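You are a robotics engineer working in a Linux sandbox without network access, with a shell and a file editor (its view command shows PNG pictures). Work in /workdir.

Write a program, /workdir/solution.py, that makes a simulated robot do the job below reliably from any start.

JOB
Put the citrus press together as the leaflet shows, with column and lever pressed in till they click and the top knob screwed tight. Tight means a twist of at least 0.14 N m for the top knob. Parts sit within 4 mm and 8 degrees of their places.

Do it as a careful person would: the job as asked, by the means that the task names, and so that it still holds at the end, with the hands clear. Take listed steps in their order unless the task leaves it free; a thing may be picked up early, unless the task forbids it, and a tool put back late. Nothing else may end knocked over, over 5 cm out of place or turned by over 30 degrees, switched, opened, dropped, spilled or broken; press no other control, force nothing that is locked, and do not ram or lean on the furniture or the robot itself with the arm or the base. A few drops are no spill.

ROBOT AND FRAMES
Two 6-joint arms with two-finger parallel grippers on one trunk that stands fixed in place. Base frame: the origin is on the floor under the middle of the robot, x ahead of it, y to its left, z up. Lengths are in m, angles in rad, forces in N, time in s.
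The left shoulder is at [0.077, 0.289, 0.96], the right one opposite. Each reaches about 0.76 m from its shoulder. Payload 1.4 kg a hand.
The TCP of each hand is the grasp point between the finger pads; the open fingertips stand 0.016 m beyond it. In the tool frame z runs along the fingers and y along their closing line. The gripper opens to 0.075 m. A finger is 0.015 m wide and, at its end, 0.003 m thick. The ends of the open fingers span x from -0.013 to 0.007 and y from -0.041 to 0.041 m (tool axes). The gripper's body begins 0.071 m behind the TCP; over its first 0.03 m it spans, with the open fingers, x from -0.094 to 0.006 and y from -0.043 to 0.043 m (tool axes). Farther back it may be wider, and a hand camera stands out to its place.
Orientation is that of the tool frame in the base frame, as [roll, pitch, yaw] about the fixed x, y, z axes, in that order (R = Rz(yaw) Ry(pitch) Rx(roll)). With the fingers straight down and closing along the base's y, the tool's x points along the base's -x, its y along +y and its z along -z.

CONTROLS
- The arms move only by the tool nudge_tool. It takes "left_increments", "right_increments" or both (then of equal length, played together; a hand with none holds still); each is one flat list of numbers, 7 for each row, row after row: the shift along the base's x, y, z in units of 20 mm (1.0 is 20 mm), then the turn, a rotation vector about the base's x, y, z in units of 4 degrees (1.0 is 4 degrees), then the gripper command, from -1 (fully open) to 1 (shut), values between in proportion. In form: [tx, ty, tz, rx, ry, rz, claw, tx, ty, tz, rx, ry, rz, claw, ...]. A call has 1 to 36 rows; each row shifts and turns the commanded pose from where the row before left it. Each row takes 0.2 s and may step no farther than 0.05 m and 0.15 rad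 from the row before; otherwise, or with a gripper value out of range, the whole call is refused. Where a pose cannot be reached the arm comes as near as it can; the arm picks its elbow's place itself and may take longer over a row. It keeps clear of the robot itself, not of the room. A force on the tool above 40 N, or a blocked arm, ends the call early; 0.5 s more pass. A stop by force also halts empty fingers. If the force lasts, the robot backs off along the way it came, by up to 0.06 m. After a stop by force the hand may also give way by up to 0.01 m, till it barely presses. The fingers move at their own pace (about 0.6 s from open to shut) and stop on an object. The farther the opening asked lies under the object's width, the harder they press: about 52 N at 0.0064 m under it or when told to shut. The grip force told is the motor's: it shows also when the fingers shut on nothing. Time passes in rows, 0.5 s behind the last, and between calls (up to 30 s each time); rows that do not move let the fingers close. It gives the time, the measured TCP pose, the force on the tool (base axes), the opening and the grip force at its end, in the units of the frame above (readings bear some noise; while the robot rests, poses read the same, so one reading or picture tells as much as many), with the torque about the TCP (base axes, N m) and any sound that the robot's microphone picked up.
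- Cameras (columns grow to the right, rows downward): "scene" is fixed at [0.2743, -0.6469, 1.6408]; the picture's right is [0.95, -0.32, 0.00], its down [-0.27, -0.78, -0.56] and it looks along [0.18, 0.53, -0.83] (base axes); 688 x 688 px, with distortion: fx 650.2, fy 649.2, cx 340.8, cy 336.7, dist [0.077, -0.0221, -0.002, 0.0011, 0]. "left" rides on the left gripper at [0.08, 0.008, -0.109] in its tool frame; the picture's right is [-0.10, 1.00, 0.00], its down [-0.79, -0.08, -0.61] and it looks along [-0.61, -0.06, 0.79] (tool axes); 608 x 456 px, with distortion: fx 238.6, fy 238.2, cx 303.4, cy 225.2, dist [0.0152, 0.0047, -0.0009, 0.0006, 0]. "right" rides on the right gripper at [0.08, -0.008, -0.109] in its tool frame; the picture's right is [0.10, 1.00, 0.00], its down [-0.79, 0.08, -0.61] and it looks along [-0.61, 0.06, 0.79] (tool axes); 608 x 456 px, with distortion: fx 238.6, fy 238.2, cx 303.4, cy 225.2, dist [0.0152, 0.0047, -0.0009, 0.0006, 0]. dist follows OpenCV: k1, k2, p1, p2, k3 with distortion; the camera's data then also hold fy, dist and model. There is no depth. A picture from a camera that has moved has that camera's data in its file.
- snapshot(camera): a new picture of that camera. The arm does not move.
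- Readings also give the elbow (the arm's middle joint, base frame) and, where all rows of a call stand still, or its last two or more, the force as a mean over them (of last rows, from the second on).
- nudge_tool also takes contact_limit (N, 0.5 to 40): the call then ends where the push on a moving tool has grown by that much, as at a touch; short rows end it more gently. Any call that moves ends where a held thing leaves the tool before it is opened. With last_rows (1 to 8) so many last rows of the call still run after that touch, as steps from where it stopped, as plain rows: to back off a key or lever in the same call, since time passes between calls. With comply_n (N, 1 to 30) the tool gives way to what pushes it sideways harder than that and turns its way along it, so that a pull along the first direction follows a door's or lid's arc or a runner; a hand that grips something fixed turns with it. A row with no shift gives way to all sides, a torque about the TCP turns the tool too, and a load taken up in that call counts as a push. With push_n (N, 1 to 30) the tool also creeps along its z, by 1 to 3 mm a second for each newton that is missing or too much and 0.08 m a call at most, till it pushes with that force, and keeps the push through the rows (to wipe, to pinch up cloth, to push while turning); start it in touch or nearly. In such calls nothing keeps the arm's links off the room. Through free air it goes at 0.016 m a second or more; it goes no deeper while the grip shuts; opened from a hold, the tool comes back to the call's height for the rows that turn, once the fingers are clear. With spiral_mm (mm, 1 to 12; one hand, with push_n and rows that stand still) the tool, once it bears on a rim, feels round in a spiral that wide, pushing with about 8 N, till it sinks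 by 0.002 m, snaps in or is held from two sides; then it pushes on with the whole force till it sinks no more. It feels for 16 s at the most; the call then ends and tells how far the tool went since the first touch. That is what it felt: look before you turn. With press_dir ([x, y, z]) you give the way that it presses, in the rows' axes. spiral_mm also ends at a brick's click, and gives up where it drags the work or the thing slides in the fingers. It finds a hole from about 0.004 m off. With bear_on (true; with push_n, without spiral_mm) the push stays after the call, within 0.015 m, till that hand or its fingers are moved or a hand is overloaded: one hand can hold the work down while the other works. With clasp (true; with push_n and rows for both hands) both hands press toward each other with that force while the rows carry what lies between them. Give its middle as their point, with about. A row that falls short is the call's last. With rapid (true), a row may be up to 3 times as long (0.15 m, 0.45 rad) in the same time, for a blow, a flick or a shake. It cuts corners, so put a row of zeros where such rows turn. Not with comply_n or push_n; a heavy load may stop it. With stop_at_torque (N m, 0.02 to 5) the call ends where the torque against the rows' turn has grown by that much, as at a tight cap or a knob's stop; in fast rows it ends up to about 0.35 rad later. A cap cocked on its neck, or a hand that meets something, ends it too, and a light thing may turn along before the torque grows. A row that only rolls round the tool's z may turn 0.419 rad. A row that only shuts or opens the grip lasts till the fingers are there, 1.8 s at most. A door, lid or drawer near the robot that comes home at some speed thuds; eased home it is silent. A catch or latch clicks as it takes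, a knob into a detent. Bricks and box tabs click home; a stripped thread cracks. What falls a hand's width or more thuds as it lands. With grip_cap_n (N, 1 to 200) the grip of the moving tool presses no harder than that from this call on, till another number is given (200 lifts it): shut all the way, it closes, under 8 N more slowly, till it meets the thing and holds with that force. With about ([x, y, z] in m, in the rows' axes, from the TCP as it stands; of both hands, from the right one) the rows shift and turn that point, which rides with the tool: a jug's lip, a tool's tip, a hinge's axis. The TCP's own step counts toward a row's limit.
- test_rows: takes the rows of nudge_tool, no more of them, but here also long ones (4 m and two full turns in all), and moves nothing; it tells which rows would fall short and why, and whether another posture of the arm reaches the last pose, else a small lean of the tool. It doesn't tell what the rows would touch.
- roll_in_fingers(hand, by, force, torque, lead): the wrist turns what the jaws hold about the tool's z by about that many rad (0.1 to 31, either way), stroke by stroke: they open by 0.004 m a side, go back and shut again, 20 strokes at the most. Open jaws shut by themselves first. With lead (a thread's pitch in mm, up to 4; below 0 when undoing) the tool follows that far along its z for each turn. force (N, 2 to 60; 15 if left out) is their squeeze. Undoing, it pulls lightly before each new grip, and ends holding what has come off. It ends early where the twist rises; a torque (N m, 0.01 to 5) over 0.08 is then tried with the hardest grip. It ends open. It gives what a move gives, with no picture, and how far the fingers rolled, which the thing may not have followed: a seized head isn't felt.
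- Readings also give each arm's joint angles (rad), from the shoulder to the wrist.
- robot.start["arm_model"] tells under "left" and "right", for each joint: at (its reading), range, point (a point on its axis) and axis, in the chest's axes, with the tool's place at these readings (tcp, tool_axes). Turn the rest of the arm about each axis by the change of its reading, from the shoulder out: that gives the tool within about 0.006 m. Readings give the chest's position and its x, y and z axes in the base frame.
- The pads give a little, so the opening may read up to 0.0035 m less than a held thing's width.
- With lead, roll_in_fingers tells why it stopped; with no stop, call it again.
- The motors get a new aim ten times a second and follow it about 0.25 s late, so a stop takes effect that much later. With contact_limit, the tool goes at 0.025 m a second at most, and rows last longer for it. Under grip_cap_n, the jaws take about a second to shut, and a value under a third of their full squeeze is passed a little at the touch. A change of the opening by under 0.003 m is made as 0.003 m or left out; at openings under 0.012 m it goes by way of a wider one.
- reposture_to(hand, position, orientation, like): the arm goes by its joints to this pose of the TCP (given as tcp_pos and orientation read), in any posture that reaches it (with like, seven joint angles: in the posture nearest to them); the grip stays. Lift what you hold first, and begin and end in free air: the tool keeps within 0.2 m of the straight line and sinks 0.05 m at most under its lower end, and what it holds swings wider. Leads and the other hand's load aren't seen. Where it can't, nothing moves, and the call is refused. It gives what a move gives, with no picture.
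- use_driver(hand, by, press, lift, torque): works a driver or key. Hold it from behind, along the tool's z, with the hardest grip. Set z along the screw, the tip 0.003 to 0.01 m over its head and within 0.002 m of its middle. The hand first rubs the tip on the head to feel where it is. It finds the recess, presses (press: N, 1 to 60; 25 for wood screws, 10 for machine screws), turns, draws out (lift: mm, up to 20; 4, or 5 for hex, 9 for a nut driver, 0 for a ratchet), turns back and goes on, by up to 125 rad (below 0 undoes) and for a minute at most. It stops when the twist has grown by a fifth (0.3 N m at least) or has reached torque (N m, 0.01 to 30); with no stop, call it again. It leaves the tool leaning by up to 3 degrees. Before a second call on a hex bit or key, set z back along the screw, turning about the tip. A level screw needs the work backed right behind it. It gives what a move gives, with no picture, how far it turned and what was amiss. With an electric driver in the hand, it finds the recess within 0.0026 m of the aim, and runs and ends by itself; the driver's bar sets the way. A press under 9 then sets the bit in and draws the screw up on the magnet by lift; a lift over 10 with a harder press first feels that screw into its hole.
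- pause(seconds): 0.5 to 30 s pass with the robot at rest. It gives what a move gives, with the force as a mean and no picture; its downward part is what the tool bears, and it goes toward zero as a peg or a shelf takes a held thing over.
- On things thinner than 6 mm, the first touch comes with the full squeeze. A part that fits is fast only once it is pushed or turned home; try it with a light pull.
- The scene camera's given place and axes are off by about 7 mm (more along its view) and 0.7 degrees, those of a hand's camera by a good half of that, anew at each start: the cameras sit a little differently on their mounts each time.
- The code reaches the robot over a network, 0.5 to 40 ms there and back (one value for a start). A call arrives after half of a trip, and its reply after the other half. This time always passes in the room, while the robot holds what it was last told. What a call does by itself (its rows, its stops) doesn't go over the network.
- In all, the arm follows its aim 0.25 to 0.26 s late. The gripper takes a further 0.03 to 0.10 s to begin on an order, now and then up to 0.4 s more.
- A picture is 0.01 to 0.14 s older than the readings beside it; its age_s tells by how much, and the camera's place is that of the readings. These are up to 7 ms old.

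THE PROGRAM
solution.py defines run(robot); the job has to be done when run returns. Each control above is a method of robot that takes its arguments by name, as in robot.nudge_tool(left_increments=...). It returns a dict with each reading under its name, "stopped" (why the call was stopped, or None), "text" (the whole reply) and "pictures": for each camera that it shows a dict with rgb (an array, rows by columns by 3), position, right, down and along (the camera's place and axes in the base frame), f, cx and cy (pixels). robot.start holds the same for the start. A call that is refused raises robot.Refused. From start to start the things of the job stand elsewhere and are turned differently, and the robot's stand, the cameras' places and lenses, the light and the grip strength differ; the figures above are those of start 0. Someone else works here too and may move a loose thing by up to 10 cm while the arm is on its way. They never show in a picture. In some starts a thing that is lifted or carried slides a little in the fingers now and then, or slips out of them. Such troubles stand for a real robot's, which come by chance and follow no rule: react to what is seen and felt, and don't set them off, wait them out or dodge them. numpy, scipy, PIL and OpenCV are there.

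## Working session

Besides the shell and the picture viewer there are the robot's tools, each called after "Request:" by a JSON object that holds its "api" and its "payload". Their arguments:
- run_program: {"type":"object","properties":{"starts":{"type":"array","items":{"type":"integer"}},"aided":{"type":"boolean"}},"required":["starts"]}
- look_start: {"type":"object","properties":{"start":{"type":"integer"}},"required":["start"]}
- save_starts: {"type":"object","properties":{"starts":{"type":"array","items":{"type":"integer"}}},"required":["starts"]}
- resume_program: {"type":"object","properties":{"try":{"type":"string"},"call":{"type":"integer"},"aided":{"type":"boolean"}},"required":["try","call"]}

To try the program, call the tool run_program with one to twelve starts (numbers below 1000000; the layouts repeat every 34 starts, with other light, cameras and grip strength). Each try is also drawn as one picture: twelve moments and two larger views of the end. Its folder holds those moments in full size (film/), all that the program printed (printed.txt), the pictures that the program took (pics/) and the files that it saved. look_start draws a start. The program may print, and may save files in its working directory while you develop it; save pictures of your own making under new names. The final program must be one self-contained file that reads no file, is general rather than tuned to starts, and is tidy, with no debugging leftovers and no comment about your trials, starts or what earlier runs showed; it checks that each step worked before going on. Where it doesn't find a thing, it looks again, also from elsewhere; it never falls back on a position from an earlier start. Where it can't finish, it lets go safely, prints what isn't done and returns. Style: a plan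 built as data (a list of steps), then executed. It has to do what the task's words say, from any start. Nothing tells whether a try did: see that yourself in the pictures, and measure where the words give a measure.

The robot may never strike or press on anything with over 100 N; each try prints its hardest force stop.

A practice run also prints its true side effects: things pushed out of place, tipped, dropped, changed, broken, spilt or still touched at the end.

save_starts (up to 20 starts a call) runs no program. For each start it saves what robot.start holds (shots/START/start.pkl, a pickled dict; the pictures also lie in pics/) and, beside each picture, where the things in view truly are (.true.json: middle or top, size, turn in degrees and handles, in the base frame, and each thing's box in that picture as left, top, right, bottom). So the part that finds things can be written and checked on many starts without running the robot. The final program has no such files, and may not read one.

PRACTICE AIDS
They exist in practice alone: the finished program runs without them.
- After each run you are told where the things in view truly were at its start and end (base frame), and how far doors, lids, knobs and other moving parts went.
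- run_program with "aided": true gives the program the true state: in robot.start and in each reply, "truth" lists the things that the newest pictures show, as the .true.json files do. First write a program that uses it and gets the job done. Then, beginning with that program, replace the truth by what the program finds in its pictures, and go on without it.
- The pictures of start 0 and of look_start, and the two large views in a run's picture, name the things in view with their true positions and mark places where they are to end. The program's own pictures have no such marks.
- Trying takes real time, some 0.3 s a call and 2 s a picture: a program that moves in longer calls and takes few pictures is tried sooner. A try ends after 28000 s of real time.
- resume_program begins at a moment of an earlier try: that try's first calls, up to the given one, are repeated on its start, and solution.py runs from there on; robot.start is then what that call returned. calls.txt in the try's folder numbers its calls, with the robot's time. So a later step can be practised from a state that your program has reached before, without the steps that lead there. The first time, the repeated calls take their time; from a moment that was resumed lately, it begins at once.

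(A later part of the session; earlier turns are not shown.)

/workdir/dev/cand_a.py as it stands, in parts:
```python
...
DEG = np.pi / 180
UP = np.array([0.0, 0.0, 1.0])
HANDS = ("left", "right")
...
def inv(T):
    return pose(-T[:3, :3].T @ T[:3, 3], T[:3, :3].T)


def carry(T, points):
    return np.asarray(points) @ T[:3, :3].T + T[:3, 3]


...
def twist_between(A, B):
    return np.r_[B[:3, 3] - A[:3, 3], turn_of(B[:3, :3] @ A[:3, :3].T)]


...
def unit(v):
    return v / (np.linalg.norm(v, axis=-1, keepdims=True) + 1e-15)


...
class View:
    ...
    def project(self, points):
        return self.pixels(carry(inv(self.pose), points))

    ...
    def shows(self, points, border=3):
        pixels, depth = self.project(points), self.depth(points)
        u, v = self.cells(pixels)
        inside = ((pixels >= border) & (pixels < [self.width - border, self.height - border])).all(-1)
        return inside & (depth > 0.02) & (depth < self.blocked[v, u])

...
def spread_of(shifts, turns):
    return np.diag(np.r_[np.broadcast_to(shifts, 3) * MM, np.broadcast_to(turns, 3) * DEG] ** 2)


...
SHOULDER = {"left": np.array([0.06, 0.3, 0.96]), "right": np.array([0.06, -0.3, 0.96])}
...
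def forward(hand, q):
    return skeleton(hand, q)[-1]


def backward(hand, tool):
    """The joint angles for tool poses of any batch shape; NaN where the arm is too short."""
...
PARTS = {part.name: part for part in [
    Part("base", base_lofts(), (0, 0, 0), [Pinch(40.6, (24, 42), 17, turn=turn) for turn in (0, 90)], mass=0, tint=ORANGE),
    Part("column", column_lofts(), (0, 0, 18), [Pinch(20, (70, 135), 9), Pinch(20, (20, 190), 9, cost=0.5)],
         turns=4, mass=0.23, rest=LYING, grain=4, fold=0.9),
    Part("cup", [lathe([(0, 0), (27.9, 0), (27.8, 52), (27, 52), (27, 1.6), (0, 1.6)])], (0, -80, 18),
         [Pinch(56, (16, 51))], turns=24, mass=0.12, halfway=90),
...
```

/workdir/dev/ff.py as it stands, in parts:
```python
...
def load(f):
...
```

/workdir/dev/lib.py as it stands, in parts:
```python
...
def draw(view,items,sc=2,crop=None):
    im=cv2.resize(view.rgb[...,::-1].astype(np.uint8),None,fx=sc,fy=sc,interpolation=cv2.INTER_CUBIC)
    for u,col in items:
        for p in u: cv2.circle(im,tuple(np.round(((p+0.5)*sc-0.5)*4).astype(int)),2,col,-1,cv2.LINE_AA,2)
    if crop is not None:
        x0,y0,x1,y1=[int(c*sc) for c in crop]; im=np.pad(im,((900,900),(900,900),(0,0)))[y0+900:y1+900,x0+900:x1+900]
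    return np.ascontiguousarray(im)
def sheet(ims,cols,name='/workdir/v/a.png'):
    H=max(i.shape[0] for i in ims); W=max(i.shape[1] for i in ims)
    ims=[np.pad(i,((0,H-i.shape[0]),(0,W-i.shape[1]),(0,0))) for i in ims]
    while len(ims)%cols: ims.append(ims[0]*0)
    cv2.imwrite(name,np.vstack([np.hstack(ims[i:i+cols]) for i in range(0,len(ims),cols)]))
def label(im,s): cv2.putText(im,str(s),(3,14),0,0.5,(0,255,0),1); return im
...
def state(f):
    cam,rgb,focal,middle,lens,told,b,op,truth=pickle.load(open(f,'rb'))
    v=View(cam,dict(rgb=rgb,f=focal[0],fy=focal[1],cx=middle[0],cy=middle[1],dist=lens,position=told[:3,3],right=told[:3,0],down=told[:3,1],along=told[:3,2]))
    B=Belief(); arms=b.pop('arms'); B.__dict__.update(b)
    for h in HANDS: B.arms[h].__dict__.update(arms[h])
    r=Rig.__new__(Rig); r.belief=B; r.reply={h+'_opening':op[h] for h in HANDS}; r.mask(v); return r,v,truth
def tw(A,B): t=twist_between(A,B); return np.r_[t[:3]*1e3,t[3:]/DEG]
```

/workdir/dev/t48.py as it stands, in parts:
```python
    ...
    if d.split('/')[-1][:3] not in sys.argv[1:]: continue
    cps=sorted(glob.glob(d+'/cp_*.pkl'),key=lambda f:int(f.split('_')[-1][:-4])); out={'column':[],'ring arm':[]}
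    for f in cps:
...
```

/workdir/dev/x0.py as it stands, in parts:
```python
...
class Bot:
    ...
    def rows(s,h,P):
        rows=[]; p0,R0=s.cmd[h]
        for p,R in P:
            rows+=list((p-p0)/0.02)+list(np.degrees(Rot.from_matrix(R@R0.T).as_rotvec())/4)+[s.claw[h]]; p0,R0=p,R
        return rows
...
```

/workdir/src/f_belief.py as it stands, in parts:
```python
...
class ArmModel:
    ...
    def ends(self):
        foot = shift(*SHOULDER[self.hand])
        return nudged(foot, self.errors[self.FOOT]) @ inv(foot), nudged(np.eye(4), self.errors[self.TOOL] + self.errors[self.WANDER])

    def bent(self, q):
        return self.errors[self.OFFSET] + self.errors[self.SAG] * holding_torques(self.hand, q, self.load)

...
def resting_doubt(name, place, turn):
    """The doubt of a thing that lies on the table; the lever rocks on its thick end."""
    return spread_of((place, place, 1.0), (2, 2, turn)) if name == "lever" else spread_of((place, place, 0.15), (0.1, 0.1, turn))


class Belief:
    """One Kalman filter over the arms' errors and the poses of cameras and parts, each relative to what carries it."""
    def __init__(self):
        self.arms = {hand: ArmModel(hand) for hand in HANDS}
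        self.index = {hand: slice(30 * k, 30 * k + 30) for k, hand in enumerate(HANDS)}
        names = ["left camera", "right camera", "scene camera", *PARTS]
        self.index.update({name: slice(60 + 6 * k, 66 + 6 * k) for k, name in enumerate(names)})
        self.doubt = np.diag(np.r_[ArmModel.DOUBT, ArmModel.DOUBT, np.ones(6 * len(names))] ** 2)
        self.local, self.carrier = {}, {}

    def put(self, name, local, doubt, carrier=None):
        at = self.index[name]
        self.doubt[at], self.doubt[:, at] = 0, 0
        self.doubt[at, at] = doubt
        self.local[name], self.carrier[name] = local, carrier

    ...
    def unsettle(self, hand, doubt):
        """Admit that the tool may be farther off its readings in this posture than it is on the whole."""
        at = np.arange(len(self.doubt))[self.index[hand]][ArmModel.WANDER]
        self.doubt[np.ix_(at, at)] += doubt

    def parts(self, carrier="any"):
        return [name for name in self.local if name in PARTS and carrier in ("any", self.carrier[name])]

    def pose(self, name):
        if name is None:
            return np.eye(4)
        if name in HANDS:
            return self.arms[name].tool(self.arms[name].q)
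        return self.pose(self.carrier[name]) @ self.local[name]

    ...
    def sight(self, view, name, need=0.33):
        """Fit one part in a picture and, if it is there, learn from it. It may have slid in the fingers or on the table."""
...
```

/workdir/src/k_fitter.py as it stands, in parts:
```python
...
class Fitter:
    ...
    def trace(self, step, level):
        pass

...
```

```bash
cd /workdir/dev && cat > t51.py <<'E'
from lib import *
d=sys.argv[1]; rows=[]
for f in sorted(glob.glob(f'/workdir/runs/{d}/o/*_right.pkl')):
    cam,rgb,focal,middle,lens,told,b,op,truth=pickle.load(open(f,'rb'))
    q=b['arms']['right']['q']; T=forward('right',q); rel=inv(T)@told
    rows.append((q,T,told,rel,f[-14:-10]))
ref=max(rows,key=lambda r:r[0][2])[3]
for q,T,told,rel,n in sorted(rows,key=lambda r:r[0][2]): print(n,q,tw(T@ref,told))
E
python t51.py 065_start117
```

```text
0144 [-0.12  1.36  0.48  0.89  0.06  1.71] [ 0.02  0.18  0.57  0.05 -0.06 -0.12]
0171 [-0.05  1.39  0.48  0.8   0.28 -1.37] [ 0.51 -0.3   1.94 -0.09 -0.3  -0.08]
0128 [-0.1   1.34  0.5   0.89 -0.04  1.72] [-0.09  0.37  0.06  0.02 -0.12 -0.  ]
0187 [-0.06  1.32  0.53  0.82  0.28 -1.38] [ 0.09 -0.59  0.22 -0.1  -0.03 -0.06]
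0149 [-0.11  1.38  0.53  0.81  0.06  1.7 ] [-0.13  0.1   0.35 -0.02  0.   -0.09]
0166 [-0.05  1.28  0.6   0.76  0.29 -1.37] [-0.18 -0.38  0.25 -0.07  0.01 -0.1 ]
0092 [-0.1   1.39  0.67  0.27 -0.28  1.76] [ 0.21  0.28  0.29  0.02 -0.02 -0.08]
0246 [-0.07  1.27  0.71  0.6  -0.21  1.8 ] [-0.38  0.25  0.42 -0.02 -0.1  -0.02]
0035 [ 0.66  0.96  0.71  1.41 -0.52  1.22] [-0.06  0.2   0.14  0.07  0.02  0.01]
0054 [-0.07  1.39  0.72  0.11 -0.31  1.74] [-0.12  0.4   0.23 -0.01 -0.09 -0.06]
0042 [-0.12  1.4   0.73  0.09  0.33 -1.79] [-0.24 -0.39  0.16 -0.12  0.04 -0.12]
0205 [ 0.06  1.31  0.74  0.52 -0.18 -1.31] [-0.32  0.09  0.4  -0.04  0.04 -0.1 ]
0072 [ 0.03  1.43  0.74 -0.07 -0.1  -1.54] [-0.76 -0.29  0.19  0.01  0.07 -0.16]
0203 [ 0.06  1.24  0.77  0.57 -0.17 -1.32] [ 0.01 -0.25  0.3  -0.02  0.05 -0.07]
0230 [-0.08  1.3   0.77  0.33 -0.27  1.78] [-0.16  0.17  0.25 -0.06 -0.04 -0.01]
0286 [ 0.04  1.17  0.81  0.68  0.07 -1.29] [-0.22 -0.53  0.15 -0.07  0.03 -0.12]
0296 [ 0.04  1.18  0.83  0.65  0.04 -1.29] [-0.23 -0.11  0.41 -0.09  0.05 -0.07]
0264 [-0.13  1.21  0.86  0.61  0.32  1.72] [ 0.   -0.14  0.13  0.   -0.06 -0.02]
0289 [ 0.05  1.21  0.86  0.59  0.04 -1.29] [ 0.07  0.08  0.36 -0.08  0.03 -0.12]
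0266 [-0.13  1.27  0.86  0.55  0.31  1.73] [-0.03 -0.48  0.48  0.04 -0.09 -0.1 ]
0108 [-0.13  1.19  1.    0.21 -0.22  1.74] [-0.24  0.19  0.28  0.01 -0.12 -0.05]
0304 [ 0.1   0.68  1.57  0.99  0.29 -1.48] [-0.02 -0.34  0.57 -0.   -0.01 -0.04]
0298 [ 0.1   0.71  1.59  0.94  0.28 -1.49] [ 0.08 -0.45  0.3  -0.03  0.01 -0.05]
0032 [ 0.42  0.29  1.66  0.78  0.02 -0.05] [-0. -0.  0.  0.  0.  0.]
```

```bash
cd /workdir/dev && cat > t52.py <<'E'
from lib import *
ims=[]
for f in sys.argv[1:]:
    r,v,_=state(f'/workdir/runs/{f}_right.pkl'); B=r.belief; items=[]
    for n in B.parts():
        t=v.trace(PARTS[n].mesh,B.pose(n))
        if len(t): items.append((v.project(carry(B.pose(n),t.points)),(0,255,0)))
    ims.append(label(draw(v,items,sc=1.4),f+' e=%.2f'%B.arms['right'].q[2]))
    print(f,B.arms['right'].q,'cam',v.pose[:3,3],'lever',carry(B.pose('lever'),PARTS['lever'].mesh.centre),'bent',B.arms['right'].bent(B.arms['right'].q)/DEG)
sheet(ims,2)
E
python t52.py 065_start117/o/0128 065_start117/o/0144 065_start117/o/0187 065_start117/o/0203
```

```text
065_start117/o/0128 [-0.1   1.34  0.5   0.89 -0.04  1.72] cam [ 0.66 -0.23  0.9 ] lever [ 0.69 -0.33  0.75] bent [-0.07  0.19 -0.5  -5.75  0.59  1.05]
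065_start117/o/0144 [-0.12  1.36  0.48  0.89  0.06  1.71] cam [ 0.65 -0.24  0.91] lever [ 0.69 -0.33  0.75] bent [-0.03  0.27 -0.46 -5.85  0.62  1.05]
065_start117/o/0187 [-0.06  1.32  0.53  0.82  0.28 -1.38] cam [ 0.63 -0.43  0.87] lever [ 0.69 -0.33  0.75] bent [-0.1   0.58 -1.32 -5.3   0.6   1.07]
065_start117/o/0203 [ 0.06  1.24  0.77  0.57 -0.17 -1.32] cam [ 0.61 -0.39  0.89] lever [ 0.69 -0.33  0.75] bent [-0.06  0.67 -1.52 -5.17  0.74  1.09]
```

View /workdir/v/a.png

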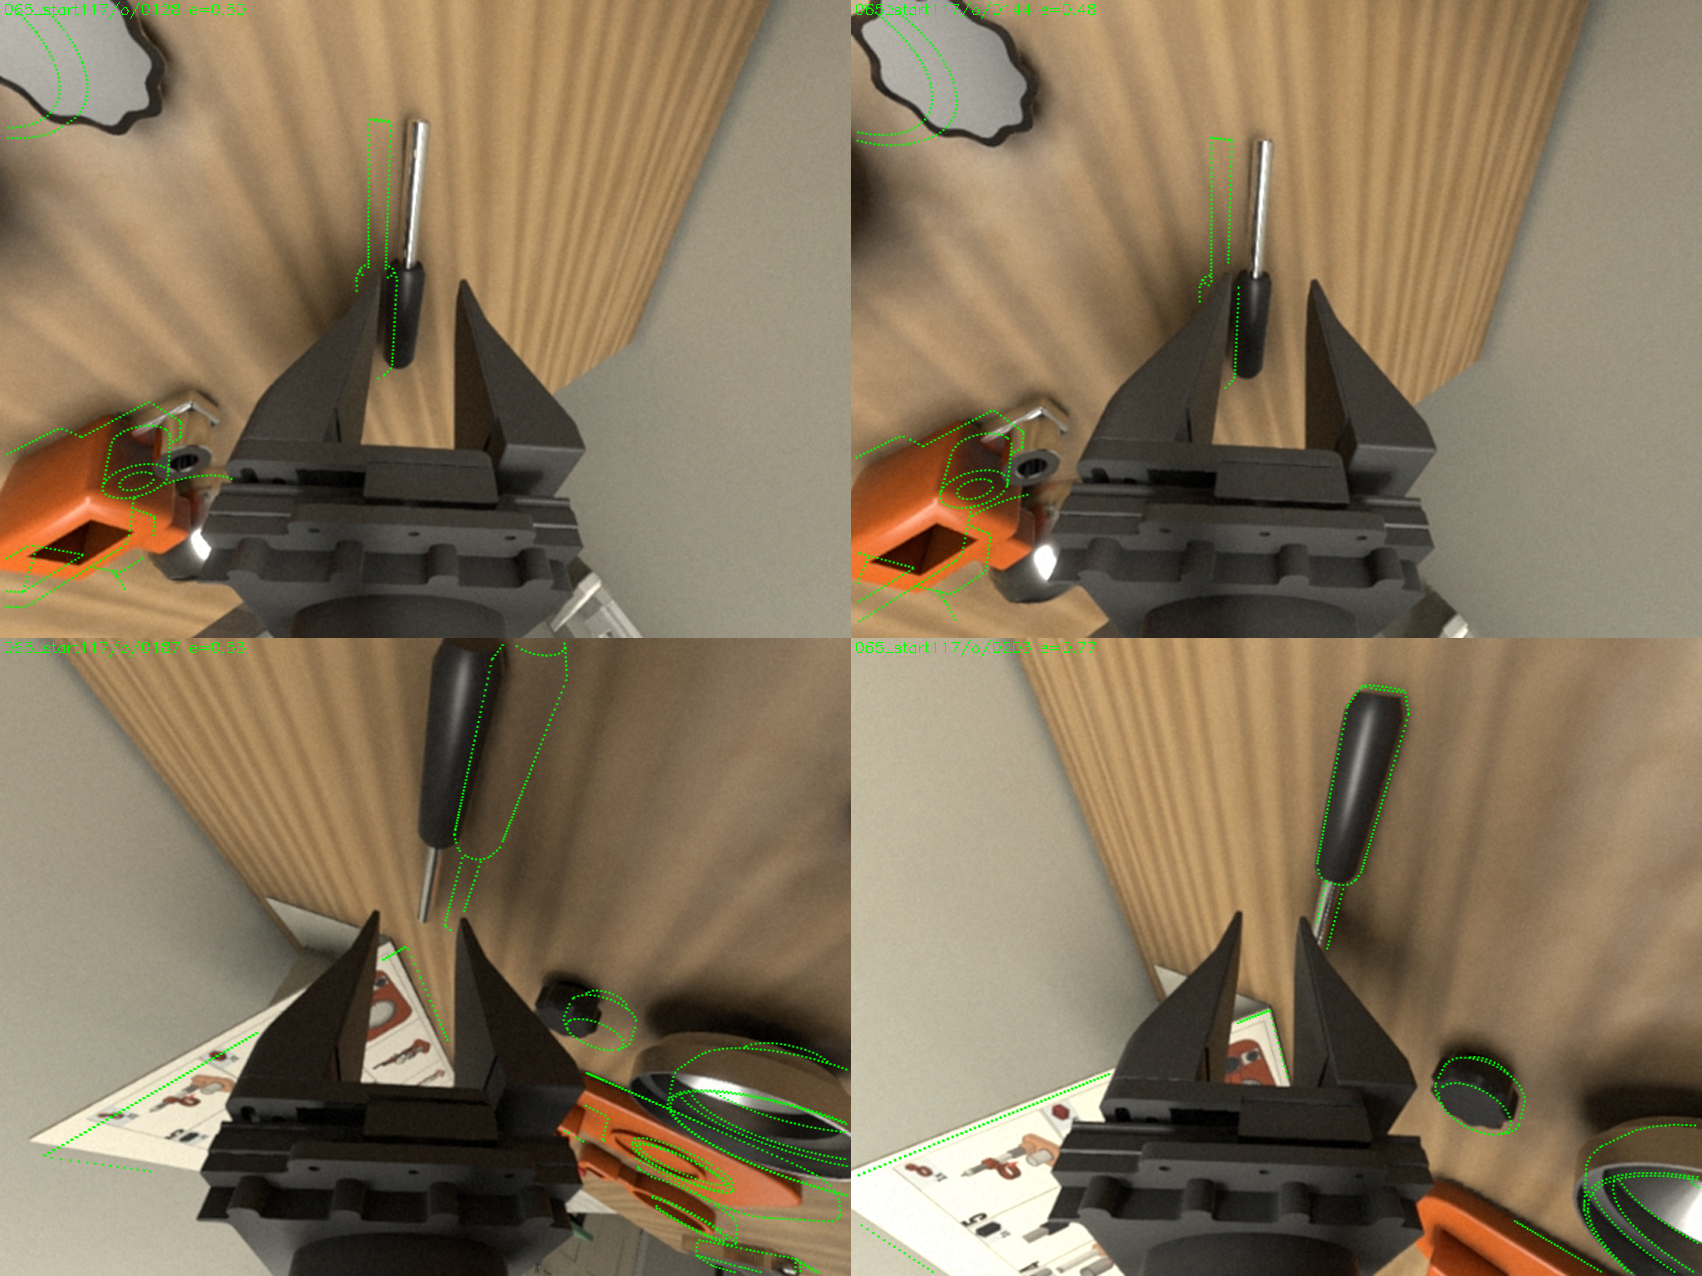

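```bash
cd /workdir/dev && cat > t53.py <<'E'
from lib import *
out=[]
for d in sys.argv[1:]:
    d='/workdir/runs/'+d
    cp=sorted(glob.glob(d+'/cp_*.pkl'),key=lambda f:int(f.split('_')[-1][:-4]))[0]
    _,b0,_,_,_=pickle.load(open(cp,'rb'))
    for f in sorted(glob.glob(d+'/o/*_right.pkl')):
        r,v,_=state(f); B=r.belief; arm=B.arms['right']; q=arm.q
        if q[2]>1.05 or B.parts('right'): continue
        arm.errors=b0['arms']['right']['errors'].copy(); arm.errors[24:]=0
        for n in ('right camera',): B.local[n]=b0['local'][n]
        for n in B.parts():
            if n!='lever': B.local[n]=b0['local'][n]
        T0=B.pose('right'); cam=B.pose('right camera'); v.pose=cam
        # one mesh of all parts, in the base frame
        names=[n for n in B.parts() if v.shows(carry(B.pose(n),PARTS[n].hull)).sum()>15]
        best=None
        rad=unit((T0[:3,3]-SHOULDER['right'])*(1,1,0))
        for back in (0,0.01,0.02,0.03):
            C=Belief(); C.__dict__.update(pickle.loads(pickle.dumps({k:x for k,x in B.__dict__.items() if k!='arms'})))
            for h in HANDS: C.arms[h].__dict__.update(pickle.loads(pickle.dumps(B.arms[h].__dict__)))
            C.doubt=np.eye(len(C.doubt))*1e-8
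            for n in C.parts(): C.put(n,C.local[n],resting_doubt(n,1,0.5))
            C.arms['right'].errors[24:27]=T0[:3,:3].T@(-rad*back); C.unsettle('right',spread_of(6,1.2))
            C.on_table=lambda n:False
            F={n:C.sight(v,n) for n in sorted(names,key=lambda n:n!='lever')}
            sc=sum(x.seen*(x.support-0.3)*x.good for x in F.values())
            if best is None or sc>best[0]: best=(sc,C.pose('right'),sum(x.good for x in F.values()),len(F))
        A=np.array([rad,np.cross(UP,rad),UP]); t=twist_between(T0,best[1]); qq=backward('right',inv(arm.ends()[0])@best[1]@inv(arm.ends()[1]))-q-arm.bent(q)
        out.append((q[2],f"{d[-9:]} {f[-14:-10]} q {q} good {best[2]}/{best[3]} shift {np.round(A@t[:3]*1e3,1)} turn {np.round(A@t[3:]/DEG,1)} dq {np.round(qq/DEG,1)}"))
for _,s in sorted(out): print(s)
E
timeout 560 python t53.py 065_start117 065_start1035 063_start15
```

```text
start1035 0163 q [-0.15  1.4   0.46  0.79  0.62 -0.69] good 6/7 shift [-28.1   5.1   1.2] turn [ 0.1 -0.2  1. ] dq [  0.1 -13.2  26.5 -12.9   0.6  -0.9]
_start117 0144 q [-0.12  1.36  0.48  0.89  0.06  1.71] good 2/3 shift [-22.3   3.2   1.8] turn [ 0.3 -0.4 -0.1] dq [  0.1 -12.1  24.1 -12.4   0.2   0.3]
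_start117 0171 q [-0.05  1.39  0.48  0.8   0.28 -1.37] good 7/7 shift [-31.    1.6   4.1] turn [-0.2 -1.4  0.3] dq [  0.1 -15.8  31.5 -17.1  -0.1  -0.2]
start1035 0178 q [-0.15  1.37  0.49  0.78  0.63 -0.7 ] good 7/7 shift [-21.2   2.6   1.3] turn [-0.  -0.6  0. ] dq [ -0.  -11.3  22.6 -11.9   0.1  -0. ]
_start117 0128 q [-0.1   1.34  0.5   0.89 -0.04  1.72] good 2/3 shift [-18.9   2.7   2.1] turn [ 0.5 -0.4  0.1] dq [  0.  -10.4  20.6 -10.6   0.5   0.2]
3_start15 0106 q [-0.19  1.35  0.5   0.58  0.42 -0.43] good 2/2 shift [-21.8   1.8  -1.3] turn [-0.4 -1.6 -0.6] dq [  0.2 -12.4  26.  -15.4  -0.8   0.3]
_start117 0187 q [-0.06  1.32  0.53  0.82  0.28 -1.38] good 7/7 shift [-24.8   0.6  -0.2] turn [-0.1 -0.8 -0.1] dq [  0.1 -12.3  25.  -13.5  -0.2   0.1]
_start117 0149 q [-0.11  1.38  0.53  0.81  0.06  1.7 ] good 2/3 shift [-21.1   0.5   2.4] turn [ 0.7 -0.6 -0.2] dq [ -0.3 -10.7  21.6 -11.4   0.7   0.3]
start1035 0180 q [-0.15  1.37  0.56  0.68  0.62 -0.69] good 6/7 shift [-22.4   3.8  -1.7] turn [0.1 0.3 0.7] dq [ 0.  -9.  18.5 -8.8  0.5 -0.6]
3_start15 0123 q [-0.16  1.4   0.58  0.4   0.45 -0.33] good 2/2 shift [-18.5   1.   -1.7] turn [ 0.2 -1.8 -0.4] dq [ -0.1  -9.6  21.3 -13.7  -0.1   0.6]
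_start117 0166 q [-0.05  1.28  0.6   0.76  0.29 -1.37] good 7/7 shift [-15.7  -1.2   0.6] turn [-0.1 -0.8 -0.4] dq [-0.1 -8.3 16.8 -9.4 -0.2  0.2]
3_start15 0069 q [-0.02  1.46  0.67  0.02 -0.39  1.74] good 1/1 shift [-3.2  0.7  7.2] turn [ 0.2 -1.1  0.1] dq [ 0.  -2.8  5.2 -3.4  0.2  0.1]
_start117 0092 q [-0.1   1.39  0.67  0.27 -0.28  1.76] good 1/1 shift [-0.7  2.8  5.5] turn [ 0.1 -0.2 -0.8] dq [ 0.4 -1.1  1.2 -0.  -0.9  0.9]
start1035 0042 q [-0.07  1.38  0.68  0.25 -0.29  1.77] good 1/1 shift [-14.8   5.8   2.2] turn [0.1 0.7 2.8] dq [-0.1 -5.9 11.2 -5.   2.4 -1.7]
3_start15 0088 q [-0.13  1.38  0.69  0.26  0.29 -1.8 ] good 2/2 shift [-4.8  2.5  2.5] turn [-0.5 -1.3  1.5] dq [-0.  -3.   6.5 -4.4  0.9 -1.4]
3_start15 0035 q [ 0.64  0.97  0.69  1.41 -0.51  1.23] good 9/9 shift [-3.2 -0.5 -0.9] turn [ 0.1 -0.3 -0.1] dq [-0.  -2.1  4.2 -2.4  0.   0.1]
3_start15 0118 q [-0.16  1.29  0.69  0.38  0.44 -0.36] good 2/2 shift [-10.7   0.2  -0. ] turn [ 0.1 -0.1  0.8] dq [-0.2 -4.2  8.4 -4.   0.8 -0.6]
3_start15 0042 q [-0.11  1.42  0.7   0.1   0.3  -1.78] good 2/2 shift [-12.6   1.7   1.5] turn [-0.4 -2.  -0.6] dq [ 0.4 -5.4 12.9 -9.4 -1.   0.2]
3_start15 0144 q [-0.16  1.29  0.7   0.62  0.47 -0.56] good 4/4 shift [-9.3  0.7  0.5] turn [ 0.2 -1.   0.5] dq [-0.1 -4.8 10.  -6.   0.6 -0.4]
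_start117 0246 q [-0.07  1.27  0.71  0.6  -0.21  1.8 ] good 2/2 shift [-8.6  1.1  5.3] turn [ 0.2 -1.1  0.4] dq [-0.  -5.1  9.7 -5.7  0.4 -0.2]
_start117 0035 q [ 0.66  0.96  0.71  1.41 -0.52  1.22] good 9/9 shift [-2.6 -0.8 -1. ] turn [-0.  -0.2 -0.1] dq [-0.1 -1.6  3.3 -1.9 -0.1  0.1]
3_start15 0055 q [-0.09  1.4   0.72  0.12  0.28 -1.76] good 2/2 shift [-11.7   0.9   2.3] turn [-0.6 -1.6 -0.1] dq [ 0.2 -5.1 11.5 -7.8 -0.6 -0.4]
start1035 0055 q [-0.09  1.4   0.72  0.1   0.3  -1.77] good 2/2 shift [-9.5  2.3  3.6] turn [-0.1 -1.4  1.4] dq [-0.2 -4.3  9.3 -6.1  1.3 -0.9]
_start117 0054 q [-0.07  1.39  0.72  0.11 -0.31  1.74] good 1/1 shift [-8.2  2.3  5.7] turn [0.4 0.4 0.6] dq [ 0.  -3.9  6.4 -2.1  0.7  0. ]
_start117 0042 q [-0.12  1.4   0.73  0.09  0.33 -1.79] good 2/2 shift [-13.1   1.5   0.3] turn [-0.1 -1.9  0.3] dq [ 0.1 -5.1 12.5 -9.2  0.1 -0.2]
3_start15 0141 q [-0.15  1.22  0.73  0.64  0.47 -0.55] good 5/5 shift [-10.7   0.6   0.8] turn [-0.1 -0.8 -0.6] dq [ 0.  -5.5 11.2 -6.7 -0.4  0.6]
_start117 0205 q [ 0.06  1.31  0.74  0.52 -0.18 -1.31] good 4/4 shift [-11.8   1.5   2.4] turn [-1.2 -1.4 -1.3] dq [ 0.8 -4.9 10.5 -6.7 -2.4  0.8]
_start117 0072 q [ 0.03  1.43  0.74 -0.07 -0.1  -1.54] good 2/2 shift [-5.8 -2.6  4. ] turn [-0.2 -2.   0.2] dq [-0.2 -2.9  7.2 -6.3  0.3 -0.5]
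3_start15 0148 q [-0.16  1.32  0.74  0.52  0.46 -0.56] good 3/4 shift [-10.3   0.5   1.3] turn [ 0.  -1.  -0.7] dq [ 0.  -5.3 11.2 -7.1 -0.4  0.7]
start1035 0069 q [ 0.03  1.43  0.75 -0.07 -0.1  -1.54] good 2/2 shift [-5.  -0.9  4. ] turn [ 0.1 -1.8  0.8] dq [-0.3 -2.8  6.7 -5.8  1.  -0.5]
start1035 0087 q [-0.09  1.39  0.75  0.09  0.3  -1.77] good 2/2 shift [-6.6  2.9  3.5] turn [-0.1 -1.9  0.5] dq [ 0.2 -3.3  7.7 -6.2  0.3 -0.2]
start1035 0121 q [-0.02  1.31  0.76  0.31 -0.05 -1.55] good 2/3 shift [3.4 2.5 5.3] turn [-0.4 -2.4  0.1] dq [ 0.3 -0.8  2.3 -3.9 -0.6 -0.3]
start1035 0198 q [-0.08  1.21  0.76  0.78 -0.08  1.65] good 2/3 shift [-7.3  1.5  3.2] turn [ 0.1 -0.2 -0.1] dq [ 0.1 -3.3  5.9 -2.7 -0.   0.3]
_start117 0203 q [ 0.06  1.24  0.77  0.57 -0.17 -1.32] good 5/5 shift [-9.6  0.5  2.9] turn [-0.4 -0.9 -0.1] dq [ 0.3 -4.6  9.2 -5.5 -0.6  0. ]
_start117 0230 q [-0.08  1.3   0.77  0.33 -0.27  1.78] good 1/1 shift [-7.2  3.8  6.3] turn [ 0.3 -0.4 -0. ] dq [ 0.3 -3.7  6.2 -2.9 -0.   0.5]
start1035 0141 q [-0.08  1.2   0.77  0.76 -0.06  1.64] good 2/3 shift [-6.1  1.2  3.6] turn [-0.  -0.4 -0.3] dq [ 0.1 -3.2  5.6 -2.8 -0.2  0.4]
start1035 0201 q [-0.07  1.25  0.78  0.71 -0.08  1.65] good 2/3 shift [-6.6  2.   3.6] turn [ 0.  -0.3 -0.1] dq [ 0.2 -3.2  5.7 -2.7 -0.1  0.3]
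start1035 0102 q [-0.04  1.33  0.79  0.21 -0.32  1.78] good 1/1 shift [-6.1  1.2  4.3] turn [ 0.4 -0.   0.8] dq [-0.1 -2.8  4.8 -2.1  1.  -0.3]
_start117 0286 q [ 0.04  1.17  0.81  0.68  0.07 -1.29] good 6/6 shift [-7.9 -1.9  1.9] turn [-0.1 -0.8 -0.3] dq [-0.1 -3.8  7.5 -4.4 -0.2  0.1]
start1035 0143 q [-0.08  1.23  0.82  0.68 -0.07  1.65] good 2/3 shift [-5.2  2.2  4.5] turn [ 0.1 -0.3 -0.3] dq [ 0.2 -2.7  4.5 -2.1 -0.2  0.5]
_start117 0264 q [-0.13  1.21  0.86  0.61  0.32  1.72] good 4/5 shift [-5.3 -1.4  2.6] turn [ 0.  -1.1  0.1] dq [-0.3 -2.8  5.7 -3.9  0.4 -0.2]
_start117 0289 q [ 0.05  1.21  0.86  0.59  0.04 -1.29] good 5/5 shift [-6.8 -1.3  1.9] turn [-0.3 -0.4  0. ] dq [-0.  -2.8  5.5 -3.  -0.3 -0.2]
_start117 0266 q [-0.13  1.27  0.86  0.55  0.31  1.73] good 3/4 shift [-4.3 -0.5  5.3] turn [-0.3 -1.3 -0.4] dq [-0.1 -3.3  6.1 -4.2 -0.3  0.2]
_start117 0108 q [-0.13  1.19  1.    0.21 -0.22  1.74] good 2/2 shift [-3.   0.3  4.2] turn [ 0.6 -0.3  0.3] dq [-0.2 -1.4  2.2 -1.   0.7  0.2]
```

```bash
cd /workdir; ls; ls dev | head -100; cat dev/stop; wc -l src/*.py
```

```text
dev
pics
runs
shots
solution.py
src
start0
v
aid.py
boxcal.py
build.py
cadm.py
cand_a.py
cfit.pkl
cfit.py
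cfit2.pkl
cp
crops.py
drop.py
dropwhich
e1.py
e10.py
e2.py
e3.py
e4.py
e5.py
e6.py
e7.py
e8.py
e9.py
efit.py
ff.py
fr.py
gfit.pkl
gfit.py
gkey
good_040.py
gr_2.pkl
gr_h1.pkl
gr_h2.pkl
gr_h3.pkl
gr_h4.pkl
gr_h5.pkl
gr_h6.pkl
hook.py
kin.py
leaf.pkl
leaf.py
lg
lib.py
mont.py
only.py
ov
replay.py
rs.py
sfit.py
show.py
sm
snagop
sr.py
src_ctx10
src_ctx11
src_ctx12
src_ctx13
src_ctx5
src_ctx9
stats.py
stop
stud.pkl
sv.py
t1.py
t10.py
t11.py
t12.py
t13.py
t14.py
t15.py
t16.py
t17.py
t18.py
t19.py
t2.py
t20.py
t21.py
t22.py
t3.py
t30.py
t31.py
t32.py
t33.py
t34.py
t35.py
t36.py
t37.py
t38.py
t39.py
t4.py
t40.py
t41.py
t42.py
t43.py
t44.py
t45.py
t46.py
t47.py
t48.py
t49.py
near
   218 src/a_geom.py
   295 src/b_view.py
    23 src/c_hand.py
   143 src/d_arm.py
   185 src/e_parts.py
   179 src/f_belief.py
   126 src/g_room.py
   316 src/g_ways.py
   277 src/h_rig.py
   290 src/i_finder.py
   208 src/j_hands.py
   455 src/k_fitter.py
  2715 total
```

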